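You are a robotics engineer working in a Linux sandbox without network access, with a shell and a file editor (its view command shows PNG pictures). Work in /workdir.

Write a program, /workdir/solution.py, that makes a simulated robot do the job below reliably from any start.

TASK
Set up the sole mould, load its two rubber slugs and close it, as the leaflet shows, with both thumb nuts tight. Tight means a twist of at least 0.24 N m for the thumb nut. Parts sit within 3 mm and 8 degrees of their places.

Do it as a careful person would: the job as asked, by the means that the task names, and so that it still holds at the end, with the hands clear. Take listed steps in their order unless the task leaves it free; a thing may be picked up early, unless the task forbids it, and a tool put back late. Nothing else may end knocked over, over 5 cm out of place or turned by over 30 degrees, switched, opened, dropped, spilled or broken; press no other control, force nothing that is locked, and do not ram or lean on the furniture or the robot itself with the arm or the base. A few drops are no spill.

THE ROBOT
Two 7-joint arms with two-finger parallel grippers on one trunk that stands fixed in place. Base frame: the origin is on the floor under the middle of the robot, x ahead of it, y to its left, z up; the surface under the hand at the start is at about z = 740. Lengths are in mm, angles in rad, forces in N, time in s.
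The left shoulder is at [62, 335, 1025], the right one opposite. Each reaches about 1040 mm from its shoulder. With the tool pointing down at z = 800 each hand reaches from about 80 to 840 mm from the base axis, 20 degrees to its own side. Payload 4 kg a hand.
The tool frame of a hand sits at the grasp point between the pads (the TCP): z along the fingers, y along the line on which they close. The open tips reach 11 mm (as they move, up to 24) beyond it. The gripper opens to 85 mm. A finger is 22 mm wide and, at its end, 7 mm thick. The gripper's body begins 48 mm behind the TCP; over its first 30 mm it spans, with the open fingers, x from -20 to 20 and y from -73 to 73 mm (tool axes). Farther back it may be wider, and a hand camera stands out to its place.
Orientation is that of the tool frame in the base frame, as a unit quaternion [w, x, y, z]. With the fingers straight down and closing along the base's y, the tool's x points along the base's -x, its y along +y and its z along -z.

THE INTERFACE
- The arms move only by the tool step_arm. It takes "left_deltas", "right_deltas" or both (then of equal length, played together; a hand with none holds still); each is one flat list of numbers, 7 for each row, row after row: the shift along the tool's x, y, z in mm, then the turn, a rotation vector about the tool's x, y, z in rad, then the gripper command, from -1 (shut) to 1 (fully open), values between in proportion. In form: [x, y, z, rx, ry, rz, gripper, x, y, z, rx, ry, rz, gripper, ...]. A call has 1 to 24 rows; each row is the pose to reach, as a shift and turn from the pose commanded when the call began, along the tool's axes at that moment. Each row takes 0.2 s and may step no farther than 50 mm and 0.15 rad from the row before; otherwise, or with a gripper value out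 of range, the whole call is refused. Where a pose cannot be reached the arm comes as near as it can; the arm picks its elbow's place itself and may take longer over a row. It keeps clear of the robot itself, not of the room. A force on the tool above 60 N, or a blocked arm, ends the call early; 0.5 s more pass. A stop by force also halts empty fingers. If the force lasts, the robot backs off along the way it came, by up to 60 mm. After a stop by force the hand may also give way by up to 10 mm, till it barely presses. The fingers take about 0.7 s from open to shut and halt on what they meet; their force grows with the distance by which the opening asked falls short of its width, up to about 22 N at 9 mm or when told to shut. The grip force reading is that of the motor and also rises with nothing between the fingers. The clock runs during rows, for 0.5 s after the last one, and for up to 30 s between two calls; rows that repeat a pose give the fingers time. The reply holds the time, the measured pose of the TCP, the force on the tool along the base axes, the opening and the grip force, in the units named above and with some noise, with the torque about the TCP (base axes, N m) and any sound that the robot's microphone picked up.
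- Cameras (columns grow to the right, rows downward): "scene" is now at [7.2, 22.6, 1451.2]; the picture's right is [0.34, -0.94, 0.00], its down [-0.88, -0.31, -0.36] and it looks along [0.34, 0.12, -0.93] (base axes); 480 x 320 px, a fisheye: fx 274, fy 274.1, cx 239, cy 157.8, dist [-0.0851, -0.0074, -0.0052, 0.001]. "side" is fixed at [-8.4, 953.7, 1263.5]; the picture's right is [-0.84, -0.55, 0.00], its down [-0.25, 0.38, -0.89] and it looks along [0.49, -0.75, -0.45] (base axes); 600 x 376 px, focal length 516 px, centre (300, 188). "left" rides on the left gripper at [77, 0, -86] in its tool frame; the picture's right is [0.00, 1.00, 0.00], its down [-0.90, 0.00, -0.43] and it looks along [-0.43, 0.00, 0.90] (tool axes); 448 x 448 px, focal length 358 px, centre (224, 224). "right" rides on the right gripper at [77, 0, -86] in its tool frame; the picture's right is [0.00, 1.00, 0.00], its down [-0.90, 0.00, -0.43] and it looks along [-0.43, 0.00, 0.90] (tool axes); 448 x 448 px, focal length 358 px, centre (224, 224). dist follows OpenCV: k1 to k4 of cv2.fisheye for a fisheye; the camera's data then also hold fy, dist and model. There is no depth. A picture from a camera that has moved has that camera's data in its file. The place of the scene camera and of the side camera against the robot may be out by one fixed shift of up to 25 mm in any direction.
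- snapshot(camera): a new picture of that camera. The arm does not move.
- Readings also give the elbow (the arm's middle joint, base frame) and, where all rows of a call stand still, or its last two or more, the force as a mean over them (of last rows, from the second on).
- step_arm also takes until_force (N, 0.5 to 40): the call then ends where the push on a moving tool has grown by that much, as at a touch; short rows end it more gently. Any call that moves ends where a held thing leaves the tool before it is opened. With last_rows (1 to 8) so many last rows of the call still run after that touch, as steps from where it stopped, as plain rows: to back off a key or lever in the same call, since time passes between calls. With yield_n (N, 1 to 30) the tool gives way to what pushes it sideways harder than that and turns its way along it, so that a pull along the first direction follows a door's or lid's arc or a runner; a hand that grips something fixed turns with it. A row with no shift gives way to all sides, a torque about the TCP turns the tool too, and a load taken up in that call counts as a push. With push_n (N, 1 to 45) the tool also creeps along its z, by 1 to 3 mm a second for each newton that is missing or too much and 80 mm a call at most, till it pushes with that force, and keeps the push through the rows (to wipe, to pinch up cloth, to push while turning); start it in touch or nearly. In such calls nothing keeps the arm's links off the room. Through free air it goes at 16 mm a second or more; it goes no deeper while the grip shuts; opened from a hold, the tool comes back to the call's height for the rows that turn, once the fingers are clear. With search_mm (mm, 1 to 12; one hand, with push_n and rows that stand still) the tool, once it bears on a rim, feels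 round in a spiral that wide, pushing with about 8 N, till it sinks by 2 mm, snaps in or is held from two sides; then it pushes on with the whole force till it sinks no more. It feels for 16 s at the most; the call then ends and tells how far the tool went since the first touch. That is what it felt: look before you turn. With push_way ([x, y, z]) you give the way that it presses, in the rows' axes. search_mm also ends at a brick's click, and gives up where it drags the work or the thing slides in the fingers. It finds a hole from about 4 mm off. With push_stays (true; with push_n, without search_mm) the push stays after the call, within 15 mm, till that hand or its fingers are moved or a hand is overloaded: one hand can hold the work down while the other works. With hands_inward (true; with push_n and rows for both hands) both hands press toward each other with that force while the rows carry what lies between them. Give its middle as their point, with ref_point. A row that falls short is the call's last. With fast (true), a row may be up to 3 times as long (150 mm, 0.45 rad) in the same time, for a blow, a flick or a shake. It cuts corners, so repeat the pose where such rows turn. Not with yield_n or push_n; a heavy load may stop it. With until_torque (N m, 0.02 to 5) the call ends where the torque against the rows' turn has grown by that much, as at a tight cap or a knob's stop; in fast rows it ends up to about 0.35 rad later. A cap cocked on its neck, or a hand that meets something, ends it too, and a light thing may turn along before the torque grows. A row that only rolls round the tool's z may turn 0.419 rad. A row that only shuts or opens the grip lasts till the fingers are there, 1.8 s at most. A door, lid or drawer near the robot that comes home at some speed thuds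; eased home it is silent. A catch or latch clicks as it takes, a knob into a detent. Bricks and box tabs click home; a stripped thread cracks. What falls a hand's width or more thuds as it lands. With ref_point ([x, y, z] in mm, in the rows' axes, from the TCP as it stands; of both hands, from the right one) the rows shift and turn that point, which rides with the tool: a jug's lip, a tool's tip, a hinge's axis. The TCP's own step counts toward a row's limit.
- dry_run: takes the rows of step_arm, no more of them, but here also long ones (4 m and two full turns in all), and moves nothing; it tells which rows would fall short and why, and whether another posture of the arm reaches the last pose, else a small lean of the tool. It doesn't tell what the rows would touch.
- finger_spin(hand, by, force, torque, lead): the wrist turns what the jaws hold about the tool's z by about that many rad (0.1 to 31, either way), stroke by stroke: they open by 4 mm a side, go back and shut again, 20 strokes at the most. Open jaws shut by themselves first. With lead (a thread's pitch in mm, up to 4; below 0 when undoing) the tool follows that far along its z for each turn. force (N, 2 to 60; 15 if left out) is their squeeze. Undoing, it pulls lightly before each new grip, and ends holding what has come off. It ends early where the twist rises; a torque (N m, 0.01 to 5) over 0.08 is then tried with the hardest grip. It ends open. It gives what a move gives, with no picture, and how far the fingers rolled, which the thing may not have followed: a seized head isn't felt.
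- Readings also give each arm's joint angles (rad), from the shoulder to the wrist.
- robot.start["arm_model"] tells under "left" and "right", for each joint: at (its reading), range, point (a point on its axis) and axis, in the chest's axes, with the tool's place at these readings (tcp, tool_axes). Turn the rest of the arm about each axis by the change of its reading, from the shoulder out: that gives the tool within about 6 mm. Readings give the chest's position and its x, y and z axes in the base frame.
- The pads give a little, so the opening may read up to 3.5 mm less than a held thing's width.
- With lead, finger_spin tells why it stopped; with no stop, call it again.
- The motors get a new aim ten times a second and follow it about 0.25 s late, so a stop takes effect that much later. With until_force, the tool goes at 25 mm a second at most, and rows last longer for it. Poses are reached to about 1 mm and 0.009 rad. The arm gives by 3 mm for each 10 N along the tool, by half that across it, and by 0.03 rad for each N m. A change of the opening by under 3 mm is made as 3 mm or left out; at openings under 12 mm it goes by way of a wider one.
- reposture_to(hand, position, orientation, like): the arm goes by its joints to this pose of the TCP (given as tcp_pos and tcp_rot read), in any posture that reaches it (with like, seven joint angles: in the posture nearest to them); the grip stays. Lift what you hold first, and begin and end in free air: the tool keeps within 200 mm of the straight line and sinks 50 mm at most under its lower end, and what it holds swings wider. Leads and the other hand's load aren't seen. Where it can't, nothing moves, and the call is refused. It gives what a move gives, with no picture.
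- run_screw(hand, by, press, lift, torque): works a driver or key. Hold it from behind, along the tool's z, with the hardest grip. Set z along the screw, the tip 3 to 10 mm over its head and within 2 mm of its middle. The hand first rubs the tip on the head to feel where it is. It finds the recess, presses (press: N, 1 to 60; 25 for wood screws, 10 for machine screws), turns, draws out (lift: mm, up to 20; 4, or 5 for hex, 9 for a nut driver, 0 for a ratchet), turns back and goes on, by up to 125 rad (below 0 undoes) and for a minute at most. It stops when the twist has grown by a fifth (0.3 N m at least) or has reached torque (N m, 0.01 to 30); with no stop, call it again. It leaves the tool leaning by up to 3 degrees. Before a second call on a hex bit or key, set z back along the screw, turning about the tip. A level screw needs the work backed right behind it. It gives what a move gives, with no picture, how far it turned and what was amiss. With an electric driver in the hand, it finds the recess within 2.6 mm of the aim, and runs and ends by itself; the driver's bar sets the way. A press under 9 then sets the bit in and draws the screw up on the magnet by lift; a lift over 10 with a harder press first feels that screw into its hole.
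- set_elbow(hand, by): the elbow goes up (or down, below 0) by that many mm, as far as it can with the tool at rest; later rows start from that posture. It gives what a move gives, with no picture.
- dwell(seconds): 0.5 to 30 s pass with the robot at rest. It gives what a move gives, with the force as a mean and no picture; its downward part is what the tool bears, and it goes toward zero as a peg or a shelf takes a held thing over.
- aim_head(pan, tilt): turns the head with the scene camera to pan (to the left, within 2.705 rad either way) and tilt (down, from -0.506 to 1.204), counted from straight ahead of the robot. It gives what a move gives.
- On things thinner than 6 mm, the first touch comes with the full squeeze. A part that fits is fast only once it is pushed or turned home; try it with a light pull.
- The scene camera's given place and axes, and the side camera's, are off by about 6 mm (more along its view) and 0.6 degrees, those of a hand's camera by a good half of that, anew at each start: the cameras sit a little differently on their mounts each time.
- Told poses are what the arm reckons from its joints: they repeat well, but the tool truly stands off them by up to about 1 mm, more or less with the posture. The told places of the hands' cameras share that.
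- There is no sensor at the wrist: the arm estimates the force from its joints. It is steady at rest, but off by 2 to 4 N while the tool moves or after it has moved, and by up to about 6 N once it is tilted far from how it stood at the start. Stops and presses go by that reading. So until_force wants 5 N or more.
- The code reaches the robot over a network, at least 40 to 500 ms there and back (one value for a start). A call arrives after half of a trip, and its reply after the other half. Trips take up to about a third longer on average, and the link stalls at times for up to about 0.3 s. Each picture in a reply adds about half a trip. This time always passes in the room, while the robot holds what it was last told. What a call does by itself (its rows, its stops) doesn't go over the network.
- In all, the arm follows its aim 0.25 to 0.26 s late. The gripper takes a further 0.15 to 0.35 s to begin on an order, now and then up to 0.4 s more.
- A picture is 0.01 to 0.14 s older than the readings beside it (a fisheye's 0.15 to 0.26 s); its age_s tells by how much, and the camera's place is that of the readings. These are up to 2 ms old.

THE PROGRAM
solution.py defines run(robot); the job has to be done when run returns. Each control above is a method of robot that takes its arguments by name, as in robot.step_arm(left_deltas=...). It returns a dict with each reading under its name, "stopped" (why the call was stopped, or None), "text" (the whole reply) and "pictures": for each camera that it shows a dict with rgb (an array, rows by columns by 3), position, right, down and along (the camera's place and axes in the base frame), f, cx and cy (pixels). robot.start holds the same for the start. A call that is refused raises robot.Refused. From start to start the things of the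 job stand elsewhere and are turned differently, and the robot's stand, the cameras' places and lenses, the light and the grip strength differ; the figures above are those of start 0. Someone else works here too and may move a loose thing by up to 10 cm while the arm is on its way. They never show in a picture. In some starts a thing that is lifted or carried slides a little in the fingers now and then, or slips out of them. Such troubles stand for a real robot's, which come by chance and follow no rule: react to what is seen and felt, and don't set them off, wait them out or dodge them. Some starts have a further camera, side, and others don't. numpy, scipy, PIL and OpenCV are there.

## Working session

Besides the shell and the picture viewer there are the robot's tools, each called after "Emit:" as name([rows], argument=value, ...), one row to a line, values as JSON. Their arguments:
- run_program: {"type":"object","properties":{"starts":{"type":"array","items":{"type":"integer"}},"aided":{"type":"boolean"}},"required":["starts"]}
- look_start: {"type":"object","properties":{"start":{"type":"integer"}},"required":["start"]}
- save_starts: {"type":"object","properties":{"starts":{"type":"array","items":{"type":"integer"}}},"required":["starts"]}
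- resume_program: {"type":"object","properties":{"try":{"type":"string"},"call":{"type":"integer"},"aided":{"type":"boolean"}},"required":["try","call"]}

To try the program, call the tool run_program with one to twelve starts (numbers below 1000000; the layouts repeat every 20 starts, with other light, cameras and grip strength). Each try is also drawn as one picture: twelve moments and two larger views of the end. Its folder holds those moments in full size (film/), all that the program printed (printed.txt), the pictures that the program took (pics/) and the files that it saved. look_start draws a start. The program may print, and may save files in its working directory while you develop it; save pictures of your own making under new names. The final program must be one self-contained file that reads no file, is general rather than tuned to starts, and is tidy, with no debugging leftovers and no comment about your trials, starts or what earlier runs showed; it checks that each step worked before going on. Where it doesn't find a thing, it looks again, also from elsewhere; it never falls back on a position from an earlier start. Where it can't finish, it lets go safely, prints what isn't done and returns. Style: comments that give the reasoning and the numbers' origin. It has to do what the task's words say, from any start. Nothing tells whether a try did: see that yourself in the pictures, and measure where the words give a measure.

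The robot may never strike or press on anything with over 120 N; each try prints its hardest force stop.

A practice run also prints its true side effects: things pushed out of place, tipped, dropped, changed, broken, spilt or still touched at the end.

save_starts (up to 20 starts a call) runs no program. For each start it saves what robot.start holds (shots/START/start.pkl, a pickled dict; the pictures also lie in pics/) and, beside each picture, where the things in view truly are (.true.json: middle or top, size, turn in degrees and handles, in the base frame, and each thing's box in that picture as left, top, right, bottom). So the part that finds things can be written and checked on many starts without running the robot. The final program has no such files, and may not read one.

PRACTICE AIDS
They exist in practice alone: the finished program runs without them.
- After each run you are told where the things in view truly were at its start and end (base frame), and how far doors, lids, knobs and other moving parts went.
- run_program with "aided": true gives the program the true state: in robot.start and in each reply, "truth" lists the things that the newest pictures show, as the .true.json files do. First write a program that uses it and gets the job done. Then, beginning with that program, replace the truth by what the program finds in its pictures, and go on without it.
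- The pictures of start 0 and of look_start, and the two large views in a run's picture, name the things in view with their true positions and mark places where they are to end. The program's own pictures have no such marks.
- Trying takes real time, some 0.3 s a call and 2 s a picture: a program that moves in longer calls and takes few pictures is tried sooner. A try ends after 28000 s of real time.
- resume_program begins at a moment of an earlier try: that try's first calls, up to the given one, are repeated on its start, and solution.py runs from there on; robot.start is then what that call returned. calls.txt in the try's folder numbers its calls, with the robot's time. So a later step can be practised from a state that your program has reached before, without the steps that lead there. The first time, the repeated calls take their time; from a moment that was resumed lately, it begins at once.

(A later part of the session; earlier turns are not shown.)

```bash
cd /workdir; head -c 29000 src/g_job.py
```

```text
# ----------------------------------------------------------------------------
# The job
# ----------------------------------------------------------------------------
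STAND_OFF = 40  # from here the camera has the whole of a small part in sight beyond the fingertips
HOVER = 12      # a load waits this far above its pins or holes while it is lined up
TOUCH = 7       # N; the force reading wanders by up to 4 N while the arm moves
TORQUE = 0.36   # N m; half as much again as the 0.24 asked, as the reading wanders by 0.1
PATIENCE = 16   # rounds without a further part fitted, before the job is given up
PITCH = 1.5     # of the studs' thread


class Job:
    def __init__(self, robot):
        self.robot, self.scene = robot, Scene()
        self.hands = [Hand(robot, side) for side in ("left", "right")]
        self.lost_at = {}  # for a shape, where one of its kind was last missed
        self.sightings = {}  # for a hand, where it last saw the base
        self.surveyed = self.audit_due = False
        self.turns = []  # for each time that a nut was turned, whether it was tight already

    # ---- looking ----
    def go(self, hand, goal):
        """Only one hand is over the table at a time."""
        relief = Relief(self.scene.things())
        for other in self.hands:
            if other is not hand:
                other.retire(relief)
        hand.travel(goal, relief)

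    def look(self, hands, point, height, sides):
        """A picture of a point by the hand that is best placed for it."""
        relief = Relief(self.scene.things())
        options = [(*hand.viewpoint(point, height, relief, sides), hand) for hand in hands]
        cost, goal, hand = min(options, key=lambda option: option[0] + 1.5 * (gap(option[2].pose, option[2].park)[0] < 10))
        if not np.isfinite(cost):
            raise Trouble("no camera gets to that place")
        self.go(hand, goal)
        if hand.opening < 80:
            hand.grip(85)
        return hand.view()

    def look_twice(self, point, height):
        """Two pictures from sides a right angle or more apart, which between them show heights."""
        first = self.look(self.hands, point, height, range(0, 360, 15))
        side = heading(first.tool[:3, 0])
        return [first, self.look([first.hand], point, height, (side - 110, side + 110))]

    def survey(self):
        """Picture the whole table, calibrate the hand cameras on it and find the parts."""
        scene, views = self.scene, []
        aside, scene.fixtures, scene.loose = RANDOM.uniform(-15, 15), [], []  # a second survey sees from other places
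        for hand in self.hands:
            hand.read(self.robot.set_elbow(hand=hand.side, by=200))
            hand.retire(Relief([]))
        # From 330 mm up a picture spans 400 mm; the last row leans outwards to see beyond the arm's reach.
        rows = [(300, 1070, 12), (480, 1070, 12), (600, 1090, -10)]
        for hand, columns in zip(self.hands, ((200, 410, 620), (-40, -290))):
            for i, y in enumerate(columns):
                for x, z, tilt in rows[::-1] if i % 2 else rows:
                    x = min(x, 560) if y > 500 else x
                    yaw = min(0, heading((x + 77, y) - hand.shoulder[:2]) - 40)
                    self.go(hand, pose((x, y + aside, z)) @ turn(z=yaw) @ turn(y=tilt) @ DOWN @ shift(-77, 0, 86))
                    views.append(hand.view())
            own = [view for view in views if view.hand is hand]
            hand.gains = colour_gains([view.image for view in own])
            sight_pads(hand, own)
        scene.find_fixtures(self.hands, views)
        base, *racks = [thing.place for thing in scene.fixtures[:3]]
        for hand, point in zip(self.hands[::-1], (np.mean(racks, axis=0), base - 18 * UP)):
            views += [self.look([hand], point, 250, [heading(point - hand.shoulder) + side]) for side in (135, 45, -45, -135)]
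        scene.sharpen(self.hands, views)
        scene.loose = scene.racked_pins()
        scene.discover(views, [shape for shape in PARTS if shape is not GUIDE_PIN])
        self.surveyed = True
        note('survey', scene=scene, hands=self.hands)  #DEV

    def hunt(self, shape):
        """Look for one more loose thing of a shape, outwards from where it was missed."""
        scene = self.scene
        centre = self.lost_at.get(shape, scene.mould()[:3, 3])[:2]
        spots = centre + 170 * np.array(list(itertools.product(range(-5, 6), range(-8, 9))))
        spots = spots[scene.on_table(spots, -40)]
        known = scene.kind(shape)
        for spot in sorted(spots, key=lambda spot: norm(spot - centre)):
            if Relief([scene.fixture(LEAFLET)]).under(spot) > TABLE + 60:
                continue
            with contextlib.suppress(Trouble):
                views = self.look_twice(np.r_[spot, TABLE + 15], 215 + shape.radius)
                scene.discover(views, [shape], around(spot, 140 + shape.radius))
            fresh = [thing for thing in scene.kind(shape) if thing not in known]
            scene.loose = [thing for thing in scene.loose if thing not in fresh]
            for thing in fresh[:2]:
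                with contextlib.suppress(Trouble):
                    views = self.look_twice(thing.place, 150 + shape.radius)
                    scene.loose.append(thing)
                    return self.measure(thing, views)
        raise Impossible(f"a {shape.name} is nowhere to be seen")

    def measure(self, thing, views):
        """Find a loose thing's exact pose in close pictures. Someone may have moved it meanwhile."""
        scene, shape = self.scene, thing.shape
        others = scene.things(thing)
        scene.draw(views, others)
        found = settle(shape, views, thing.pose, others)
        if shape in PLATES and wrong_face(found, views):
            found = settle(shape, views, found.pose @ UPSIDE_DOWN, others)
        # The last picture is taken from nearest the grasp, so it shares the arm's error there.
        T, *ratings = refine(shape, views[-1:], found.pose, stiffness((2, 2, 0.15, 0.3, 0.3, 1)))
        note('measure', Thing(shape, T, score(*ratings)), views=views, joint=found.score, moved=T[:3, 3] - thing.place, last=T[:3, 3] - found.place, ratings=ratings)  #DEV
        if min(found.score, score(*ratings)) < 0.45:
            self.miss(thing)
            raise Trouble(f"the {shape.name} is not where it was")
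        thing.pose, thing.score = T, found.score

    def miss(self, thing):
        self.scene.loose.remove(thing)
        self.scene.missed.append(thing)
        self.lost_at[thing.shape] = thing.place

    def sight_mould(self, views):
        """The mould's axes as these pictures of one hand have them.

        The errors of arm and camera, about 1 mm, are the same for all in a
        picture and so drop out between a part and its seat. Where a load hides
        the base, the same hand's last sighting stands.
        """
        hand, base = views[-1].hand, self.scene.fixture(BASE).pose
        last = self.sightings.get(hand, base)
        T = refine(BASE, views, last, stiffness((1.2, 1.2, 0.3, 0.1, 0.1, 0.25)), raised(last, base[2, 3] - last[2, 3]))[0]
        seen, distance = views[-1].match(unhidden(BASE, T, views[-1]), T[None])[:2]
        found = (seen * agreement(distance, 1.8)).sum()
        note('mould', Thing(BASE, T, found / max(seen.sum(), 1)), views=views, n=seen.sum(), off=offsets(T[None], base[None])[0][[0, 1, 2, 5]])  #DEV
        if found > 10 and found > 0.5 * seen.sum():
            last = self.sightings[hand] = pose(T[:3, 3], levelled(T)[:3, :3])
        elif seen.sum() > 60 and found < 0.3 * seen.sum():
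            self.audit_due = True
            raise Trouble("the mould is not where it was")
        return last @ pose(-BASE.origin)

    def sight_load(self, hand, view, level=None):
        """Update where the load sits in the fingers; level is the height of its middle, if that is known."""
        shape, axes = hand.load.shape, view.tool[:3, :3]
        expected = view.tool @ hand.load.pose
        if level is not None:
            expected = raised(expected, level - expected[2, 3])
        fits = []
        # Held firm, it is where it was taken. If it has slid, then only along the pads.
        for give, n in (((0.7, 0.3, 0.5, 0.4, 0.8, 1.5), 12), ((3, 0.3, 3, 0.5, 7, 1.5), 100)):
            known, seeds = stiffness(give, axes), scatter(expected, n, give, axes)
            if level is not None:
                known[2, 2], seeds[:, 2, 3] = 1 / 0.15 ** 2, level
            fits.append(refine(shape, [view], best_of(shape, [view], seeds, known, seeds[[0] * n]), known, expected))
        T, outline, _ = fits[1] if fits[1][1] > fits[0][1] + 0.1 else fits[0]
        note('load', Thing(shape, T, outline), views=[view], rated=[f[1] for f in fits], off=(offsets(T[None], (view.tool @ hand.load.pose)[None])[0].reshape(2, 3) @ axes).ravel())  #DEV
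        hand.load.pose = inv(view.tool) @ T
        view.draw(shape.solids, T, 1.0)

    # ---- handling ----
    def fetch(self, things, seats):
        """Take hold of one of the things; returns the plan for it."""
        scene, shape = self.scene, things[0].shape
        plan = make_plan(self.hands, scene, things, seats)
        thing = plan.thing if plan else things[0]
        height = 150 + shape.radius
        if plan:
            side = heading(plan.take[:3, 0])
            views = [self.look([plan.hand], thing.place, height, (side - 80, side + 80))]
        else:
            views = self.look_twice(thing.place, height)
            self.measure(thing, views)
            plan = make_plan(self.hands, scene, [thing], seats)
        for _ in range(4):
            if not plan:
                raise Trouble(f"no grip is free on the {shape.name}")
            note('plan', plan=plan)  #DEV
            hand, ready = plan.hand, backed_off(plan.take, STAND_OFF)
            distance, angle = gap(hand.pose, ready)
            if distance < 10 and angle < 12 and len(views) > 1:
                break
            hand.opening = plan.opening
            self.go(hand, ready)
            views.append(hand.view())
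            self.measure(thing, views[-3:])
            plan = make_plan(self.hands, scene, [thing], seats)
        else:
            raise Trouble(f"the {shape.name} is hard to make out")
        hand.opening = plan.opening
        hand.move(ready)
        hand.feel(plan.take, TOUCH)
        short = gap(hand.pose, plan.take)[0]
        if short < 2.5:
            hand.grip(0)
        note('grasp', Thing(shape, plan.lying), short=short, width=hand.width, want=plan.grip.width, force=hand.force)  #DEV
        if short >= 2.5 or abs(hand.width - plan.grip.width) > 3.5:
            if hand.width < plan.grip.width / 2:
                self.miss(thing)
            hand.grip(plan.opening)
            hand.move(ready)
            raise Trouble(f"the fingers did not get round the {shape.name}")
        # Closing has centred the part between the pads.
        held = inv(hand.pose) @ plan.lying
        hand.load, hand.span = Thing(shape, shift(y=inv(plan.grip.tool)[1, 3] - held[1, 3]) @ held), hand.width
        scene.loose.remove(thing)
        if not self.over_mould(thing.place):
            hand.move(raised(hand.aim, 20), 5)
        elif not self.lift(hand, self.scene.mould()[2, 3] + 62 + shape.depth(thing.pose) - thing.place[2]):
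            self.let_go(hand)
            raise Trouble(f"the {shape.name} is caught in the mould")
        return plan

    def line_up(self, plan, resting=None):
        """The tool's pose that puts the load in its place; resting is how high above that it stands on something."""
        hand, scene, shape = plan.hand, self.scene, plan.thing.shape
        view = hand.view()
        scene.draw([view], scene.things())
        self.sight_load(hand, view, None if resting is None else plan.goal[2, 3] + resting)
        goal = plan.goal
        if plan.seat:
            goal = self.sight_mould([view]) @ inv(scene.mould()) @ goal
        if plan.seat and plan.seat.hole:
            # A plate has play on its dowels, so a pin is aimed at the hole itself.
            mouth = shift(*goal[:2, 3], goal[2, 3] - shape.size[2] / 2 + plan.seat.entry)
            goal = shift(*sight_rim(view, mouth, plan.seat.hole)[:2]) @ goal
        held = view.tool @ hand.load.pose
        if not shape.repeats:  # a round thing needs no turn about its axis
            goal = pose(goal[:3, 3], spin(swing(held[:3, 2], goal[:3, 2])) @ held[:3, :3])
        return goal @ inv(hand.load.pose)

    def deliver(self, plan):
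        """Carry the load to its place, lower it until it stands there, and let go."""
        hand, shape, entry = plan.hand, plan.thing.shape, plan.seat.entry if plan.seat else 0
        self.go(hand, raised(plan.leave, entry + HOVER))
        goal, force = self.line_up(plan), TOUCH
        hand.move(raised(goal, entry + HOVER - 3))
        foot = shape.corners[shape.corners[:, 2] < 1.5 - shape.size[2] / 2]
        for attempt in range(8):
            if hand.pose[2, 3] < goal[2, 3] + entry + 3 or not hand.sink(raised(goal, entry + 3), TOUCH):
                note('near', err=hand.pose[:3, 3] - goal[:3, 3] - (entry + 3) * UP)  #DEV
                hand.aim = hand.pose  # so the next rows make up for what joint friction has left
                hand.sink(raised(goal, -4), force, (4, entry + 4))
                if plan.seat and plan.seat.hole and 4 < hand.pose[2, 3] - goal[2, 3] < entry - 1.2:
                    note('binds', err=hand.pose[:3, 3] - goal[:3, 3], force=hand.force)  #DEV
                    hand.sink(raised(goal, -3), 2 * TOUCH, (3,))  # a pin is apt to bind just inside its hole
            short = hand.pose[2, 3] - goal[2, 3]
            note('down', err=hand.pose[:3, 3] - goal[:3, 3], force=hand.force, width=hand.width)  #DEV
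            # A slug has no hole, so it is in place unless the touch shows that it has slid in the fingers.
            if not plan.seat or (short < 2 and (entry or short > -1.2 or attempt)):
                break
            # What a small part stands on tells its height, which one picture alone does not.
            stands = not shape.repeats and (-1.2 < short - entry < 2.5 or not entry)
            goal = self.line_up(plan, entry if stands else None)
            held = hand.pose @ hand.load.pose
            underside = abs(apply(held, foot * (1, 1, np.sign(held[2, 2])))[:, 2] - plan.goal[2, 3] + shape.size[2] / 2)
            note('under', low=underside.min(), high=underside.max())  #DEV
            # A part that is on its pins or in its hole already only has to be eased.
            engaged = underside.max() < entry - 2.5
            if (engaged and underside.max() < 3.5) or not self.lift(hand, 6 if engaged else entry + 6 - underside.min()):
                break
            if shape.repeats:
                goal = self.line_up(plan)  # a long part tips in the fingers where it touches
            # Should the picture mislead, the later tries feel round its answer, by about the play in a hole.
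            if attempt and entry:
                goal = shift(*circle(0.7 + 0.15 * attempt, n=8)[3 * attempt % 8]) @ goal
            if engaged:
                hand.feel(raised(goal, hand.pose[2, 3] - goal[2, 3]), 2 * TOUCH)
            else:
                hand.move(raised(goal, entry + 6))
            force = 2 * TOUCH if engaged else TOUCH
        else:
            raise Trouble(f"the {shape.name} does not go into its place")
        return self.let_go(hand)

    def lift(self, hand, height):
        """Draw the load straight up; False if it is caught, for the base would come with it."""
        return not hand.feel(raised(hand.aim, height), 2 * TOUCH)

    def let_go(self, hand):
        thing = Thing(hand.load.shape, hand.pose @ hand.load.pose)
        self.scene.loose.append(thing)
        hand.load = None
        hand.grip(hand.width + 7.5)
        hand.move(backed_off(hand.aim, STAND_OFF), 8)
        return thing

    def sits(self, thing, seat, views):
        """Whether the pictures show the thing in the seat.

        A part on pins or in a hole is either home or far from it. A slug has
        to be seen well within the 3 mm allowed.
        """
        scene, shape = self.scene, thing.shape
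        scene.draw(views, scene.things(thing))
        goal, known = scene.mould() @ seat.pose, stiffness((3, 3, 1, 2, 2, 3))
        T, *ratings = refine(shape, views, best_of(shape, views, scatter(goal, 12, (1, 1, 0.3, 0, 0, 0.5)), known), known, goal)
        for view in views:
            view.draw(shape.solids, T)
        off = inv(self.sight_mould(views) @ seat.pose) @ T
        note('seated', Thing(shape, T, score(*ratings)), views=views, off=off[:3, 3], turn=rotvec(off[:3, :3]), ratings=ratings)  #DEV
        return (score(*ratings) > 0.45 and norm(off[:2, 3]) < (3.5 if seat.entry else 2.2)
                and abs(off[2, 3]) < 3 and lean(off) < 5)

    def book(self, thing, seat, fitted):
        scene = self.scene
        scene.fitted.pop(seat, None)
        scene.loose = [other for other in scene.loose if other is not thing]
        if fitted:
            scene.fitted[seat] = Thing(thing.shape, scene.mould() @ seat.pose)
        else:
            scene.loose.append(thing)
        return fitted

    def confirm(self, thing, seat, views):
        """Book a thing as fitted or as loose; it gets a second, closer look before it counts as loose."""
        return self.book(thing, seat, self.sits(thing, seat, views)
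                         or self.sits(thing, seat, self.look_twice(thing.place, 150 + thing.shape.radius)))

    def audit(self):
        """Check the base, all fitted parts that can still be seen, and the seats that are next."""
        scene, base = self.scene, self.scene.fixture(BASE)
        views = self.look_twice(scene.mould()[:3, 3] + 15 * UP, 270)
        scene.draw(views, [*scene.fitted.values(), scene.fixture(LEAFLET)])
        # The lid may hide the stripe, so the outline alone has to show that the base has stayed.
        T, outline, _ = refine(BASE, views, base.pose, FLAT, scale=2.5)
        T = T if outline > 0.6 else find_base(views).pose
        note('base', Thing(BASE, T, outline), views=views, moved=gap(T, base.pose))  #DEV
        if np.dot(gap(T, base.pose), (1, 2)) > 3:
            scene.move_mould(T)
            self.sightings = {}
        for seat, thing in list(scene.fitted.items()):
            scene.draw(views, scene.things(thing))
            if max(shown(view, thing) for view in views) > 0.7 and not self.confirm(thing, seat, views):
                print(f"a {thing.shape.name} has left its place")
        for seat in self.empty_seats():
            goal = Thing(seat.shape, scene.mould() @ seat.pose)
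            thing = next((other for other in scene.loose if other.shape is seat.shape
                          and norm(other.place[:2] - goal.place[:2]) < 8), goal)
            if self.sits(thing, seat, views) and self.sits(thing, seat, self.look_twice(goal.place, 150 + seat.shape.radius)):
                self.book(thing, seat, True)
        self.audit_due = False

    def advance(self, seats):
        """Bring one part into one of the seats, or at least a stage nearer."""
        scene, shape = self.scene, seats[0].shape
        if len(scene.kind(shape)) < len(seats):
            self.hunt(shape)
        # Whatever lies astray on the mould has to go first.
        things = [thing for thing in scene.loose if self.over_mould(thing.place)][:1]
        things = things or scene.kind(shape)[:len(seats)]
        plan = self.fetch(things, seats if things[0].shape is shape else [])
        thing = self.deliver(plan)
        if plan.seat and not self.confirm(thing, plan.seat, [plan.hand.view()]):
            raise Trouble(f"the {shape.name} does not sit right")
        self.audit_due |= bool(plan.seat) and shape is RED  # the last sight of the inside

    def over_mould(self, point, margin=0):
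        return (abs(apply(inv(self.scene.mould()), point)[:2]) < BASE.size[:2] / 2 + margin).all()

    def set_down(self, hand):
        """Put a load that cannot be fitted on a free spot, as it is held."""
        load, scene = hand.load, self.scene
        thing = Thing(load.shape, hand.pose @ load.pose)
        # Reckoned 6 mm up, as the fingertips may stand out under a load that has slid.
        grip, relief = Grip(shift(z=6 * np.sign(thing.pose[2, 2])) @ inv(load.pose), hand.width), Relief(scene.things())
        options = []
        for rest in rests(load.shape)[:2]:
            for site in free_sites(self.hands, scene, thing, rest):
                costs = site.stances([hand], grip, relief)[1][0] + 9 * on_side(rest)
                options += [(cost, goal) for cost, goal in zip(costs, site.poses) if np.isfinite(cost)]
        if not options:
            raise Trouble(f"there is no room to put the {load.shape.name} down")
        goal = min(options, key=lambda option: option[0])[1]
        self.deliver(Plan(0, hand, grip, thing, thing.pose, 0, None, goal))

    def recover(self):
        """Leave both hands empty, and note where a part fell."""
        for hand in self.hands:
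            self.audit_due |= self.surveyed and self.over_mould(hand.pose[:3, 3], 40)
            if hand.load and hand.width > hand.span - 5:
                self.set_down(hand)
            if hand.load:
                self.lost_at[hand.load.shape], hand.load = hand.pose[:3, 3], None

    def screw(self, seat):
        """Give the nut on a stud some two and a half turns; True if it was tight on its collar already.

        In longer spells of turning the hand drifts off the nut's height, so each begins with a new look.
        """
        scene = self.scene
        nut, seated = scene.fitted[seat], scene.mould()[2, 3] + ON_COLLAR + NUT.size[2] / 2
        site = Site(nut, twins(NUT, nut.pose), scene.things(nut), (12,))
        plan = cheapest(self.hands, scene, [site], [site], [make_grip(NUT, 0, 0, 0, 0, 0, HOLDS[NUT][0][4], 0)])
        if not plan:
            raise Trouble("no grip is free on the thumb nut")
        hand = plan.hand
        hand.opening = plan.opening
        self.go(hand, raised(plan.take, STAND_OFF))
        if hand.feel(pose(self.sight_nut(hand, nut) - plan.lying[:3, 3]) @ plan.take, TOUCH):
            raise Trouble("the fingers did not get round the thumb nut")
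        height = hand.pose[2, 3]  #DEV
        reply = self.robot.finger_spin(hand=hand.side, by=15.0, force=15, torque=TORQUE, lead=PITCH)
        hand.read(reply)
        rolled, stopped = reply["fingers rolled"], reply["stopped"] or ""
        note('spin', rolled=rolled, strokes=reply["strokes"], stopped=stopped[-22:], sunk=height - hand.pose[2, 3], xy=hand.pose[:2, 3] - nut.place[:2], force=hand.force)  #DEV
        nut.pose = raised(nut.pose, max(-PITCH * rolled / (2 * np.pi), min(seated - nut.place[2], 0)))
        hand.grip(max(hand.width, plan.opening))
        hand.move(raised(hand.aim, STAND_OFF))
        return "torque asked" in stopped and rolled < 0.5 and nut.place[2] < seated + 3

    def sight_nut(self, hand, nut):
        """Update how far down its stud a nut is, and return its place as this hand sees it."""
        view = hand.view()
        self.scene.draw([view], self.scene.things(nut))
        known = stiffness((1.5, 1.5, 3, 0.3, 0.3, 1))
        T, *ratings = refine(NUT, [view], best_of(NUT, [view], scatter(nut.pose, 20, (1, 1, 2, 0, 0, 0)), known), known)
        note('nut', Thing(NUT, T, score(*ratings)), views=[view], off=T[:3, 3] - nut.place, z=T[2, 3] - 8 - self.scene.mould()[2, 3], lid=[(t['centre'], t['tilt']) for t in REC.truth or [] if 'lid' in t['name']])  #DEV
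        if score(*ratings) < 0.45:
            raise Trouble("the thumb nut is not on its stud")
        nut.pose = raised(nut.pose, T[2, 3] - nut.place[2])
        return T[:3, 3]

    def tighten(self):
        """Turn the nuts by turns, so that the lid stays level, until each is found tight after the other."""
        self.turns.append(self.screw(STEPS[-1][len(self.turns) % 2]))

    def empty_seats(self):
        """Those of the first step that is not complete."""
        steps = ([seat for seat in step if seat not in self.scene.fitted] for step in STEPS)
        return next(filter(None, steps), [])

    def left_to_do(self):
        if self.empty_seats():
            return f"the {self.empty_seats()[0].shape.name} and the parts after it are not fitted"
        return None if self.turns[-2:] == [True, True] else "the thumb nuts are not tight"

    def work(self):
        """Go on step by step; after any trouble, clear the hands and look again."""
        best, idle, upset = 0, 0, False
        while self.left_to_do() and idle < PATIENCE:
            try:
                if upset:
                    self.recover()
                upset = False
                if not self.surveyed:
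                    self.survey()
                elif self.audit_due:
                    self.audit()
                elif self.empty_seats():
                    self.advance(self.empty_seats())
                else:
                    self.tighten()
            except (Trouble, self.robot.Refused) as trouble:
                print(f"{trouble}; trying again")
                note('TROUBLE', text=str(trouble))  #DEV
                upset = True
            # The nuts have 9 mm to go each, which with the checks makes eight spells of turning.
            progress = len(self.scene.fitted) + min(len(self.turns), 8)
            best, idle = max(best, progress), 0 if progress > best else idle + 1

    def finish(self):
        """Put down whatever is still held, and take both hands away."""
        for _ in range(3):
            try:
                self.recover()
                for hand in self.hands:
                    hand.retire(Relief(self.scene.things()))
                return
            except (Trouble, self.robot.Refused) as trouble:
                print(f"{trouble}; trying again")


def run(robot):
    job = Job(robot)
    try:
        job.work()
    except Impossible as reason:
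        print(f"Giving up: {reason}.")
    job.finish()
    undone = job.left_to_do()
    print(f"Not done: {undone}." if undone else "The mould is loaded and closed, and both thumb nuts are tight.")
```

```bash
cd /workdir; tail -c +29001 src/g_job.py
```

```text
(no output)
```

```bash
cd /workdir; cat src/f_plan.py
```

```text
# ----------------------------------------------------------------------------
# Which hand takes which part, how, and where to
# ----------------------------------------------------------------------------
class Seat:
    """A place in the mould. A part first meets its pins, or a hole that wide, at the height entry above it."""

    def __init__(self, shape, x, y, z, entry, hole=0):
        self.shape, self.entry, self.hole = shape, entry, hole
        self.pose = shift(x, y, z) @ pose(shape.origin)


# The leaflet's steps. The insert goes first while there is room for the fingers
# on both its sides. The halves are held apart by their play on the pins, or the
# second catches on the first. A nut comes to rest on the start of the thread.
STEPS = [
    [Seat(INSERT, 0, 0, 0, 7)], [Seat(HEEL, 0, 0, 0, 7)], [Seat(TOE, 0, 0, 0, 7)],
    [Seat(CORE_PIN, x, y, 0, 10, 11) for x, y in CORE_HOLES],
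    [Seat(SLUG, x, y, 10, 0) for x, y in ((-43.5, 0), (43.5, 0))],
    [Seat(GUIDE_PIN, x, y, -16, 16, 10.4) for x, y in GUIDE_HOLES],
    [Seat(SILVER, 0, 0.8, 0, 42)], [Seat(RED, 0, -0.8, 0, 42)],
    [Seat(LID, 0, 0, 26, 34)],
    [Seat(COLLAR, x, y, 34, 26) for x, y in STUDS],
    [Seat(NUT, x, y, 53.5, 6.5) for x, y in STUDS],
]
ON_COLLAR = 44  # the height of a nut that is screwed home

# Where the middle between the fingertips may go (x, y, z as drawn), the heading
# of the pads, the part's width there, and a cost. The tips stay 2 mm or more
# above whatever is beside the part in the mould.
HOLDS = {
    INSERT: [(0, 0, 2, 90, 23.8, 0), (0, 9, 2, 90, 23.8, 0.8), (0, -9, 2, 90, 23.8, 0.8), (0, -0.3, 2, 0, 54, 2.5)],
    HEEL: [(-42, -0.1, 2, 0, 47.6, 0), (-45, 0, 2, 90, 65, 2.5)],
    TOE: [(38, 0.1, 2, 0, 59.1, 0), (45, 3, 2, 90, 65, 2.5)],
    SILVER: [(0, 39.8, 13, 0, 26.5, 0), (-20, 38.6, 13, 0, 27, 1.5)],
    RED: [(0, -40.2, 13, 0, 25.3, 0), (-20, -39.2, 13, 0, 25.5, 1.5), (20, -41, 13, 0, 22.5, 1.5)],
    LID: [(0, 0, 26, 0, 16.1, 0)],
    CORE_PIN: [(0, 0, 12.5, 0, 9.9, 0), (0, 0, 16, 0, 9.9, 1), (5, 0, 12.5, 0, 9.9, 1), (-5, 0, 12.5, 0, 9.9, 1)],
    GUIDE_PIN: [(0, 0, 32, 0, 9.9, 0), (0, 0, 43, 0, 9.9, 1)],
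    SLUG: [(0, 0, 2.5, 0, 26, 0), (5, 0, 2.5, 0, 26, 1), (-5, 0, 2.5, 0, 26, 1)],
    COLLAR: [(0, 0, 2, 0, 23.3, 0), (5, 0, 2, 0, 23.3, 1), (-5, 0, 2, 0, 23.3, 1)],
    NUT: [(0, 0, 4, 0, 31.3, 0), (0, 0, 10.5, 0, 31.3, 1.5)],
}
PAD = 11.0  # half a finger's width


class Grip:
    """A way to hold a thing: the tool's pose in the thing's own axes."""

    def __init__(self, tool, width, cost=0.0):
        self.tool, self.width, self.cost = tool, width, cost


def make_grip(shape, x, y, z, yaw, pitch, width, cost):
    """A pitch leans the hand about the line on which it closes."""
    tips = pose(-shape.origin) @ shift(x, y, z) @ turn(z=yaw) @ turn(y=pitch) @ DOWN
    return Grip(tips @ shift(z=-tip(width)), width, cost)


def top_grips(shape):
    return [make_grip(shape, x, y, z + PAD * np.sin(np.radians(abs(pitch))), yaw + back, pitch, width, cost + abs(pitch) / 15)
            for x, y, z, yaw, width, cost in HOLDS[shape] for pitch in (0, -14, 14, -26, 26)
            for back in ((0, 180) if shape.repeats else (0,))]


def side_grips(shape):
    """For a round thing on its side. To stand it up, the hand leans one way in taking it and
    the other way in setting it down; the pads' corners have to clear the table both times."""
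    width, length, found = HOLDS[shape][0][4], shape.size[2], []
    sunk = 16 * (shape is GUIDE_PIN)  # what goes into the base
    for pitch, side in itertools.product((35, 45, 55, 90, 125, 135), (-1, 1)):
        sin, cos = np.sin(np.radians(pitch)), abs(np.cos(np.radians(pitch)))
        beyond = min(width / 2 - 1.2 - PAD * cos, 4 * sin)
        z = length / 2 + np.sign(90 - pitch) * max(sunk + 1.5 + PAD * sin - length / 2, -6 * cos)
        for slide in (0, -10, 10, -18, 18) if sunk else (0, -5, 5) if pitch == 90 else (0,):
            found.append(make_grip(shape, -side * beyond, 0, z + slide, 0, side * pitch, width, 3 + abs(slide) / 10))
    # Where it has rolled against something or into a channel, only its ends are free.
    ends = make_grip(shape, -min(width / 2 - 1.2, 6), 0, length / 2, 0, 90, length, 0).tool
    for way, skew, aside in itertools.product((-90, 90), (0, -12, 12) if sunk else (0,), (0, -4, 4, -8, 8, -11, 11)):
        if abs(aside) + abs(skew) / 2 < 12:
            found.append(Grip(ends @ turn(z=way + skew) @ shift(x=aside), length, 4 + (aside ** 2 + skew ** 2 / 2) / 30))
    return found


def edge_grips(shape):
    """In the same way a plate is turned over, by two quarter turns with a rest on its edge between them."""
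    _, y, _, _, width, _ = next(hold for hold in HOLDS[shape] if hold[3] == 0)
    found = []
    for pitch, side, back in itertools.product((35, 45, 55), (-1, 1), (0, 180)):
        sin, cos = np.sin(np.radians(pitch)), np.cos(np.radians(pitch))
        x = PLATES[shape][0] - side * min(PAD * cos, shape.size[0] / 2 - 1.7 - PAD * cos)
        found.append(make_grip(shape, x, y, 1.3 + PAD * sin, back, -side * pitch if back else side * pitch, width, 4))
    from_below = [Grip(np.diag([1, 1, -1, 1]) @ grip.tool @ np.diag([1, -1, 1, 1]), grip.width, grip.cost)
                  for grip in found + top_grips(shape)]
    return found + from_below


def twins(shape, T):
    """The poses in which a thing looks as it does in T."""
    if shape.repeats:
        return np.array([T @ turn(z=angle) for angle in range(0, 360, shape.repeats)])
    if 2 < lean(T) < 178:
        T = T @ turn(z=heading(T[2]))  # begin where the fingers close along a level line
    ends = (np.eye(4), UPSIDE_DOWN) if shape in (CORE_PIN, SLUG, COLLAR) else (np.eye(4),)
    return np.array([T @ end @ turn(z=angle) for end in ends for angle in range(0, 360, 15)])


def backed_off(tools, distance):
    """Tool poses moved as steeply upwards as the pads can slide along what is between them."""
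    closing = tools[..., :3, 1]
    out = tools.copy()
    out[..., :3, 3] += distance * unit(UP - closing * closing[..., 2:])
    return out


class Site:
    """Where a thing is to be taken or left, in any of some poses, with the fingers wider by any of spares."""

    def __init__(self, what, poses, others, spares, cost=0.0):
        self.what, self.poses, self.spares, self.costs = what, poses, spares, np.full(len(poses), cost)
        self.relief = Relief(others, around(poses[0, :3, 3], 130), 1.5)

    def room(self, tools, width):
        """By how much each tool pose may be out before a finger hits something, and the opening for it."""
        best, opening = np.full(len(tools), -1.0), np.zeros(len(tools))
        way = np.vstack([backed_off(tools, distance) for distance in (0, 15, 35)])
        for spare in self.spares:
            alive = self.relief.headroom(tools, finger_points(round(width)), 0) > 0.3
            for margin in (0, 1.5, 3, 4.5, 7.5):
                alive &= (self.relief.headroom(way, finger_points(round(width + spare)), margin) > 0.3).reshape(3, -1).all(0)
                better = alive & (min(margin, spare / 2) > best)
                best[better], opening[better] = min(margin, spare / 2), width + spare
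        return best, opening

    def stances(self, hands, grip, relief):
        """For this grip in each of the poses: the opening, and the cost for each hand (infinite if it won't do)."""
        openings, costs = np.zeros(len(self.poses)), np.full((len(hands), len(self.poses)), np.inf)
        some = np.flatnonzero(self.poses[:, 2, :3] @ grip.tool[:3, 2] < -0.5)
        if len(some):
            tools = self.poses[some] @ grip.tool
            strains = np.array([np.maximum(hand.strain(tools), hand.strain(raised(tools, 70))) for hand in hands])
            usable = (strains < 1).any(0) & (relief.headroom(tools, BODY, 6) > 5)
            some, tools, strains = some[usable], tools[usable], strains[:, usable]
        if len(some):
            margin, openings[some] = self.room(tools, grip.width)
            cost = self.costs[some] + 5 / (1 + np.maximum(margin, 0)) + 3 * abs(tools[:, 2, 1]) + 1.5 * strains ** 2
            costs[:, some] = np.where((strains < 1) & (margin >= 0), cost, np.inf)
        return openings, costs


class Plan:
    def __init__(self, cost, hand, grip, thing, lying, opening, seat, goal):
        self.cost, self.hand, self.grip, self.thing, self.opening, self.seat = cost, hand, grip, thing, opening, seat
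        self.lying, self.goal = lying, goal  # the thing's pose before and after
        self.take, self.leave = lying @ grip.tool, goal @ grip.tool


def cheapest(hands, scene, sources, targets, choice):
    """The best plan to bring one of the sources to one of the targets by a choice of grips, or None."""
    relief, plans = Relief(scene.things()), []
    for grip in sorted(choice, key=lambda grip: grip.cost):
        if len(plans) > 8 and grip.cost + 1.5 > min(plan.cost for plan in plans):
            break
        takes = [(site, *site.stances(hands, grip, relief)) for site in sources]
        takes = [take for take in takes if np.isfinite(take[-1]).any()]
        leaves = [(site, *site.stances(hands, grip, relief)) for site in targets if takes]
        for (source, openings, first), (target, _, second) in itertools.product(takes, leaves):
            tools, ends = source.poses @ grip.tool, target.poses @ grip.tool
            for hand, taking, leaving in zip(hands, first, second):
                if np.isfinite(taking.min() + leaving.min()):
                    # Small turns and short ways are preferred, so a hand keeps to the plan that it has begun.
                    costs = (grip.cost + taking + norm(tools[:, :3, 3] - hand.pose[:3, 3]) / 1500
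                             + np.minimum(angle_between(tools[:, :3, 0], hand.pose[:3, 0]), 30) / 100)[:, None] + leaving
                    costs += angle_between(tools[:, None, :3, 0], ends[:, :3, 0]) / 300
                    a, b = np.unravel_index(costs.argmin(), costs.shape)
                    plans.append(Plan(costs[a, b], hand, grip, source.what, source.poses[a], openings[a],
                                      target.what, target.poses[b]))
    for plan in sorted(plans, key=lambda plan: plan.cost)[:20]:
        load = Thing(plan.thing.shape, inv(plan.grip.tool))
        if plan.hand.route(plan.take, raised(plan.leave, 45), Relief(scene.things(plan.thing)), load, plan.grip.width):
            return plan
    return None


def free_sites(hands, scene, thing, rest):
    """Some level, empty places within easy reach of both hands, for a thing to wait in the given attitude."""
    others, shape = scene.things(thing), thing.shape
    relief, mould = Relief(others), scene.mould()
    lowest = cv2.erode(relief.height, relief.disc(6))
    spots = relief.grid[::6, ::6].reshape(-1, 2)
    spots = spots[scene.on_table(spots, shape.radius + 25)]
    reach = np.array([norm(spots - hand.shoulder[:2]) for hand in hands])
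    awkward = (np.maximum(reach - 560, 0).sum(0) + 2 * np.maximum(370 - reach, 0).sum(0)) / 100
    sites = []
    for yaw in (0, 90, -90, 180) if shape.repeats else (0,):
        poses = np.tile(mould @ turn(z=yaw) @ rest, (len(spots), 1, 1))
        level = relief.under(spots)
        poses[:, :3, 3] = np.c_[spots, level + shape.depth(rest)]
        points = shape.edges[::3, :3] @ poses[:, :3, :3].transpose(0, 2, 1) + poses[:, None, :3, 3]
        even = (level < TABLE + 10) & (lowest[relief.cells(points)].min(1) > level - 1)
        crowded = [relief.under(points, margin).max(1) > level + 1 for margin in (12, 24, 39, 60)]
        costs = np.where(even & ~crowded[0], awkward + np.dot((1.5, 0.7, 0.3), crowded[1:]), np.inf)
        costs += abs(yaw) / 90 + norm(spots - thing.place[:2]) / 600 + 0.2 * RANDOM.random(len(spots))
        for _ in range(4):
            i = costs.argmin()
            if np.isfinite(costs[i]):
                turns = [twins(shape, pose(poses[i, :3, 3], spin(angle * UP) @ poses[i, :3, :3]))
                         for angle in (range(0, 360, 45) if on_side(rest) else (0,))]
                sites.append(Site(None, np.vstack(turns), others, (8,), costs[i]))
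                costs[norm(spots - spots[i]) < 90] = np.inf
    return sites


def shun_dead_ends(hands, scene, sites, targets, choice):
    """Make those poses of the sites dear from which no grip leads on to a target."""
    relief, onward = Relief(scene.things()), [np.zeros(len(site.poses), bool) for site in sites]
    for grip in choice:
        able = np.any([np.isfinite(target.stances(hands, grip, relief)[1]).any(1) for target in targets], axis=0)
        for site, good in zip(sites if able.any() else (), onward):
            good |= np.isfinite(site.stances(hands, grip, relief)[1][able]).any(0)
    for site, good in zip(sites, onward):
        site.costs += 8 * ~good


def make_plan(hands, scene, things, seats):
    """Straight into a seat if one grip serves both ends; else to a place from which the next try is easier."""
    shape = things[0].shape
    every = top_grips(shape) + (edge_grips(shape) if shape in PLATES else [] if shape.repeats else side_grips(shape))
    # A slanting grip is too rough for a seat, but a guide pin is too slim to be stood on the table.
    exact, stages = (every, rests(shape)[1:]) if shape is GUIDE_PIN else (top_grips(shape), rests(shape))
    sources = [Site(thing, twins(shape, thing.pose), scene.things(thing), (16, 10, 6)) for thing in things]
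    others = [thing for thing in scene.things() if thing not in things]
    places = [Site(seat, twins(shape, scene.mould() @ seat.pose), others, (7,)) for seat in seats]
    plan = seats and cheapest(hands, scene, sources, places, exact)
    for source in sources:
        targets, choice = places, exact
        for rest in stages:
            if not plan and (rest is stages[0] or lean(rest) < lean(source.what.pose) + 40):
                sites = free_sites(hands, scene, source.what, rest)
                shun_dead_ends(hands, scene, sites, targets, choice)
                plan, targets, choice = cheapest(hands, scene, [source], sites, every), sites, every
    return plan
```

```bash
cd /workdir; cat dev/lib.py dev/tail.py dev/inject.py dev/mode_g.py dev/show.py dev/cases.py dev/t48.py dev/lg.sh
```

```text
import glob,pickle,time,sys
sys.path.insert(0,'/workdir/dev')
for f in sorted(glob.glob('/workdir/src/*.py')): exec(compile(open(f).read(),f,'exec'))
from mont import mont
def note(*a,**k): pass
np.set_printoptions(suppress=True,linewidth=200,precision=2)
NOMINAL=pose((77,0,-86),spin([-20,-19.96,88.38]))
class FakeHand:
    def __init__(s,side): s.side=side;s.told_camera=s.camera=NOMINAL;s.gains=np.ones(3,np.float32);s.width=85
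def quatpose(p,q): return pose(p,Rotation.from_quat(np.roll(q,-1)).as_matrix())
def survey(n):
    S=pickle.load(open(glob.glob(f'/workdir/runs/00[67]_start{n}/shots.pkl')[0],'rb'))
    H={k:FakeHand(k) for k in('left','right')};V=[];T={}
    for k in H: H[k].gains=colour_gains([x[1]['rgb'] for x in S if x[0]==k])
    for x in S:
        H[x[0]].pose=quatpose(x[2],x[3]);V.append(View(x[1],H[x[0]]))
        for t in x[5] or []: T[(t['name'],tuple(t['centre']))]=t
    return H,V,list(T.values())
def overlay(view,items,s=1,gamma=0.8):
    im=cv2.resize((255*(view.image/255.)**gamma).astype(np.uint8),None,fx=s,fy=s,interpolation=cv2.INTER_CUBIC)
    for shape,T in items:
        seen,d,miss,P,_=view.match(unhidden(shape,T,view),T[None]);uv=view.pixels(P)[0][0]
        for p,k,dd in zip(uv,seen[0],d[0]):
            if k: cv2.circle(im,tuple(np.round((p+.5)*s-.5).astype(int)),0 if s<2 else 1,(255,0,255) if dd>1.2 else (0,255,255),-1)
    return im
def crop(view,items,centre,r,out=300,gamma=0.8):
    c=apply(inv(view.pose),centre);uv=view.pixels(c[None])[0][0];rp=r*view.f/c[2];s=out/(2*rp)
    A=np.array([[s,0,out/2-s*uv[0]],[0,s,out/2-s*uv[1]]]);im=cv2.warpAffine((255*(view.image/255.)**gamma).astype(np.uint8),A,(out,out),flags=cv2.INTER_CUBIC)
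    for shape,T in items:
        seen,d,miss,P,_=view.match(unhidden(shape,T,view),T[None]);q=view.pixels(P)[0][0]*s+A[:,2]
        for p,k,dd in zip(q,seen[0],d[0]):
            if k: cv2.circle(im,tuple(np.round(p).astype(int)),1,(255,0,255) if dd>1.2 else (0,255,255),-1)
    return im
def survey2(n,run='01[01]'):
    S=pickle.load(open(glob.glob(f'/workdir/runs/{run}_start{n}/shots.pkl')[0],'rb'))
    H={k:FakeHand(k) for k in('left','right')};V=[];T={}
    for k in H: H[k].gains=colour_gains([x[2]['rgb'] for x in S if x[1]==k and x[0]=='survey'])
    for x in S:
        H[x[1]].pose=x[3];H[x[1]].width=x[4];V.append(View(x[2],H[x[1]]));V[-1].tag=x[0]
        for t in x[5] or []: T[(t['name'],tuple(t['centre']))]=t
    return H,V,list(T.values())
NM={'core pin':CORE_PIN,'guide pin':GUIDE_PIN,'heel tread plate':HEEL,'toe tread plate':TOE,'size insert':INSERT,'rubber slug':SLUG,'red cavity half':RED,'silver cavity half':SILVER,'mould lid':LID,'clamp collar':COLLAR,'thumb nut':NUT}
BYNAME={s.name:s for s in (*PARTS,BASE,MAT,LEAFLET,CORE_RACK,GUIDE_RACK,LID_REST)}
STARTS=[20,21,22,23,25,26,27,28,29,31,32,35,36,38]
def cal(n,fresh=False):
    import os
    H,V,T=survey2(n);sc=Scene();f=f'/workdir/dev/cal{n}.pkl'
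    if os.path.exists(f) and not fresh:
        F,M,sc.rim=pickle.load(open(f,'rb'));sc.fixtures=[Thing(BYNAME[a],b,c) for a,b,c in F]
        for k in H: H[k].camera=M[k]
    else:
        for h in H.values(): sight_pads(h,[v for v in V if v.tag=='survey' and v.hand is h])
        sc.find_fixtures(list(H.values()),[v for v in V if v.tag=='survey']);sc.first=[h.camera for h in H.values()]
        W=[v for v in V if v.tag in('survey','calib')];sc.draw(W,[sc.fixtures[-1]]);sc.sight=calibrate(list(H.values()),W,sc.fixtures[:3])
        for t in sc.fixtures[3:]:
            if t.shape is not LID_REST: t.pose,*r=refine(t.shape,best_views(W,t,8),t.pose,FLAT,scale=2.5);t.score=score(*r)
        pickle.dump(([(t.shape.name,t.pose,t.score) for t in sc.fixtures],{k:h.camera for k,h in H.items()},sc.rim),open(f,'wb'))
    for v in V: v.clear()
    return H,V,T,sc
def scene(n):
    sc=Scene();F,M,sc.rim=pickle.load(open(f'/workdir/dev/cal{n}.pkl','rb'));sc.fixtures=[Thing(BYNAME[a],b,c) for a,b,c in F]
    sc.loose=[Thing(BYNAME[a],b,c) for a,b,c in pickle.load(open(f'/workdir/dev/loose{n}.pkl','rb'))];return sc
class FR:
    def __init__(s,n=0): s.start={'chest position':[0,0,1025],'pictures':{k:dict(right=[0,1,0],down=[.9,0,.43],along=[.43,0,-.9],position=[323,y,1086]) for k,y in(('left',400),('right',-200))}};[s.start.update({f'{k}_tcp_pos':p,f'{k}_tcp_rot':[0,0,1,0],f'{k}_gripper_width':85,f'{k}_contact_force':[0,0,0],f'{k}_elbow':[0,0,0],f'{k}_joint angles':[0]*7}) for k,p in(('left',[400,400,1000]),('right',[400,-200,1000]))]
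def desc(p):
    pit=angle_between(-p.grip.tool[:3,2],UP)
    return f"{p.hand.side[0]}{'' if p.seat else '*'}{p.cost:.0f}"+(f"p{pit:.0f}" if pit>1 else '')+(f"o{p.opening-p.grip.width:.0f}" if p.opening-p.grip.width<15 else '')
class Note: pass
def notes(run):
    f=open(glob.glob(f'/workdir/runs/{run}/notes.pkl')[0],'rb');raw={};N=[];cache={};import os;rc=f'/workdir/dev/recal_{run}.pkl';rc=pickle.load(open(rc,'rb')) if os.path.exists(rc) else None
    def view(i):
        if i not in cache:
            _,_,side,png,told,fo,c,tool,w,mount,gains=raw[i];h=FakeHand(side);h.pose=tool;h.width=w;h.camera=mount if told is None else inv(tool)@told@mount;h.gains=gains
            if rc: h.camera=rc[0][side]
            cache[i]=View(dict(rgb=cv2.imdecode(png,1),f=fo,cx=c[0]+.5,cy=c[1]+.5),h)
        return cache[i]
    un=lambda t:Thing(BYNAME[t[0]],t[1],t[2])
    while True:
        try: r=pickle.load(f)
        except Exception: break
        if r[0]=='view': raw[r[1]]=r;continue
        n=Note();n.text=r[1];n.call=int(r[1].split()[0]);n.tag=r[1].split()[2];n.thing=r[2] and un(r[2]);n.ids=r[3];n.views=lambda ids=r[3]:[view(i) for i in ids]
        n.scene=Scene();n.scene.fixtures,n.scene.fitted,n.scene.loose=[[un(t) for t in l] for l in r[4]];[setattr(t,'pose',p) for t,p in zip(n.scene.fixtures,rc[1] if rc else [])];n.scene.fitted=dict(enumerate(n.scene.fitted));n.scene.rim=r[5];n.cal=r[6];n.truth=r[7];N.append(n)
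    return N
def replies(run):
    f=open(glob.glob(f'/workdir/runs/{run}/replies.pkl')[0],'rb');R=[]
    while True:
        try: R.append(pickle.load(f))
        except Exception: return R
def rviews(run,upto=10**9,frm=0):
    """all snapshots of a run: (hands, views); view.call is the call's number"""
    H={k:FakeHand(k) for k in('left','right')};V=[]
    for i,(name,kw,o) in enumerate(replies(run)):
        if i>upto: break
        for k,h in H.items():
            if f'{k}_tcp_pos' in o: h.pose=quatpose(o[f'{k}_tcp_pos'],o[f'{k}_tcp_rot']);h.width=float(o[f'{k}_gripper_width'])
        if name=='snapshot' and i>=frm:
            k=kw['camera'];p=dict(o['pictures'][k]);p['rgb']=cv2.imdecode(p['rgb'],1);v=View(p,H[k]);v.call=i;v.truth=o.get('truth');V.append(v)
    return H,V
import pickle,time,os,traceback
class Rec:
    def __init__(s,r):
        s.r=r;s.start=r.start;s.Refused=r.Refused;s.n=0;s.t=0;s.f=open('replies.pkl','wb');s.truth=None;s.save('start',{},r.start)
    def save(s,name,kw,o):
        o=dict(o);o['pictures']={k:{**p,'rgb':cv2.imencode('.png',np.asarray(p['rgb']))[1]} for k,p in o.get('pictures',{}).items()}
        pickle.dump((name,kw,o),s.f);s.f.flush()
    def __getattr__(s,name):
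        def call(**kw):
            o=getattr(s.r,name)(**kw);s.n+=1;s.t=o.get('time_s',s.t);s.save(name,kw,o)
            if name=='snapshot': s.truth=o.get('truth')
            x=[k for k in o if not k.startswith(('left_','right_','chest','head','text','truth','time_s','pictures','stopped','fingers r','stops so','strokes','taken','stopped')) and 'allow a turn' not in k and o[k]!='row 1']
            st=o['stopped']
            if x or (st and 'changed by as much' not in st and name!='finger_spin'): note('reply',stopped=st and st[:110],extra={k:o[k] for k in x})
            return o
        return call
REC=None;LOG=None;NOTES=None;SAVED={}
def fmt(v):
    if isinstance(v,(list,tuple,np.ndarray)) and not isinstance(v,str): return '['+' '.join(fmt(x) for x in v)+']'
    if isinstance(v,(float,np.floating)): return f'{v:.2f}'.rstrip('0').rstrip('.') if abs(v)<1 else f'{v:.1f}'
    return str(v)
def pack(t): return (t.shape.name,t.pose.copy(),t.score)
def note(tag,thing=None,views=(),quiet=False,scene=None,hands=None,plan=None,**kw):
    if REC is None or quiet: return
    o=f'{REC.n} {REC.t:.0f}s {tag}'
    if thing:
        o+=f' {thing.shape.name} s{thing.score:.2f}'
        if tag in('measure','cand'):o+=f' {fmt(thing.place)} t{lean(thing.pose):.0f}'
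        tr=[t for t in REC.truth or [] if norm(thing.place-t['centre'])<12 and thing.shape.name.split()[0] in t['name']] if tag!='cand' else []
        if tr: o+=f" tru{fmt(thing.place-tr[0]['centre'])}t{tr[0].get('tilt')}"
    if plan:
        pit=angle_between(-plan.grip.tool[:3,2],UP);o+=f" {plan.hand.side} {plan.thing.shape.name} c{plan.cost:.1f} p{pit:.0f} o{plan.opening-plan.grip.width:.0f} {'seat' if plan.seat else 'RELAY'}{fmt(plan.goal[:2,3].round())}"
    if scene: o+=' '+fmt(scene.mould()[:3,3])+' '+' '.join(f'{sum(t.shape is s for t in scene.loose)}' for s in PARTS)+' fix'+fmt([t.score for t in scene.fixtures])
    o+=''.join(f' {k}={fmt(v)}' for k,v in kw.items());LOG.write(o+'\n');LOG.flush()
    for v in views:
        if not hasattr(v,'id'):
            v.id=len(SAVED);SAVED[v.id]=1;pickle.dump(('view',v.id,v.hand.side,cv2.imencode('.png',v.image)[1],None,v.f,v.centre,v.tool,v.width,v.hand.camera,v.hand.gains),NOTES)
    sc=JOB.scene
    pickle.dump(('note',o,thing and pack(thing),[v.id for v in views],[[pack(t) for t in l] for l in(sc.fixtures,sc.fitted.values(),sc.loose)],sc.rim,[(h.camera,h.gains) for h in JOB.hands],REC.truth),NOTES);NOTES.flush()
_run=run;_Job=Job
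def Job(robot):
    global JOB
    JOB=_Job(robot);return JOB
def run(robot):
    global REC,LOG,NOTES
    REC=Rec(robot);LOG=open('log.txt','w');NOTES=open('notes.pkl','wb');t=time.time();c=time.process_time()
    try: _run(REC)
    except Exception: LOG.write(traceback.format_exc());print('CRASH')
    finally: note('END',real=time.time()-t,cpu=time.process_time()-c)
_play=Hand.play;INJ={'n':0,'seen':None,'rng':None}
def play(h,poses,**kw):
    if h.load and len(poses)>9 and not kw and INJ['seen'] is not h.load:
        if INJ['rng'] is None: INJ['rng']=np.random.default_rng(int(np.asarray(REC.start['pictures']['left']['rgb']).sum()))
        r=INJ['rng'];INJ['seen']=h.load;s=h.load.shape;p,m=ODDS.get(s,(0,0))
        if INJ.get(s,0)<m and r.random()<p:
            INJ[s]=INJ.get(s,0)+1;k=int(r.integers(2,len(poses)-4));o=h.opening;load=h.load
            _play(h,poses[:k]);note('INJECT',what=load.shape.name,at=h.pose[:3,3],k=k,of=len(poses))
            h.load=None;h.opening=h.span+7;_play(h,poses[k:k+3]);h.opening=o;_play(h,[h.aim]);_play(h,[h.aim]);h.load=load
            if h.width<h.span-5: raise Dropped(f"the {load.shape.name} left the fingers")
            return False
    return _play(h,poses,**kw)
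Hand.play=play
ODDS={GUIDE_PIN:(.6,3),INSERT:(.5,1),HEEL:(.4,1),TOE:(.4,1)}
STEPS[:]=STEPS[:3]+[STEPS[5]]
_Job.left_to_do=lambda s:s.empty_seats() and 'parts'
exec(open('/workdir/dev/lib.py').read())
# show.py run call[:tag] ... [-r radius] : pictures of notes with the fitted thing drawn in
a=sys.argv[1:];R=0;S=448;C=4
for k in('-r','-s','-c'):
    if k in a: i=a.index(k);v=float(a[i+1]);del a[i:i+2];R,S,C={'-r':(v,S,C),'-s':(R,int(v),C),'-c':(R,S,int(v))}[k]
ims=[];lab=[]
for x in a:
    if '_' in x: N=notes(x);continue
    c,_,tag=x.partition(':')
    for n in N:
        if n.call==int(c) and n.ids and (n.tag==tag or not tag and n.tag!='mould'):
            for v in n.views():
                v.clear();it=[(n.thing.shape,n.thing.pose)]
                ims.append(crop(v,it,n.thing.place,R,S) if R else cv2.resize(overlay(v,it),(S,S)));lab.append(f'{n.call} {n.tag}')
mont(ims,min(C,len(ims)),'/workdir/dev/o.png',labels=lab)
exec(open('/workdir/dev/lib.py').read())
# collects, for each hunt after a drop, the views, the scene before it and the true things
def case_views(run,a,b):
    N=notes(run);n=[x for x in N if x.call<=a][-1];H,V=rviews(run,b,a)
    for k,(c,g) in zip(('left','right'),n.cal): H[k].camera=c;H[k].gains=g
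    return n.scene,V
CASES={'100':(314,326),'101':(332,345),'119':(285,297),'93':(323,337),'105':(310,322),'117':(350,363),'102':(319,333),'107':(293,309),'114':(354,362),'115':(316,330)}
exec(open('/workdir/dev/lib.py').read())
sc=scene(int(sys.argv[1]));r=FR();H=[Hand(r,s) for s in('left','right')]
shape={'h':HEEL,'t':TOE}[sys.argv[2]];st=STEPS[1 if shape is HEEL else 2]
t=sc.kind(shape)[0];t.pose=t.pose@UPSIDE_DOWN
p=make_plan(H,sc,[t],st)
if p: t.pose=p.goal;print(desc(p),t.pose.round(2))
R=Relief(sc.things())
s=Site(t,twins(shape,t.pose),sc.things(t),(16,10,6))
F=[free_sites(H,sc,t,x) for x in rests(shape)[:2]];print([[(f.poses[0,:2,3].tolist(),round(f.cost,1)) for f in x[:4]] for x in F])
for g in edge_grips(shape):
    tools=s.poses@g.tool
    if tools[0,2,2]>-.5: continue
    st=np.array([np.maximum(h.strain(tools),h.strain(raised(tools,70))) for h in H])[:,0]
    print('p%.0f'%angle_between(-g.tool[:3,2],UP),'cam%.1f'%tools[0,2,0],st.round(1),R.headroom(tools,BODY,6).round(),s.room(tools,g.width)[0],[sum(np.isfinite(f.stances(H,g,R)[2]).sum(1) for f in x) for x in F])
# lg.sh run from to [pattern]
grep -v " cand " /workdir/runs/$1/log.txt | awk -v a=$2 -v b=$3 '$1>=a && $1<=b' | grep -E "${4:-.}" | sed 's/ ratings=.*//; s/ last=.*//; s/ want=[^ ]*//; s/ force=\[[^]]*\]//' | cut -d' ' -f1,3- | cut -c1-140
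```

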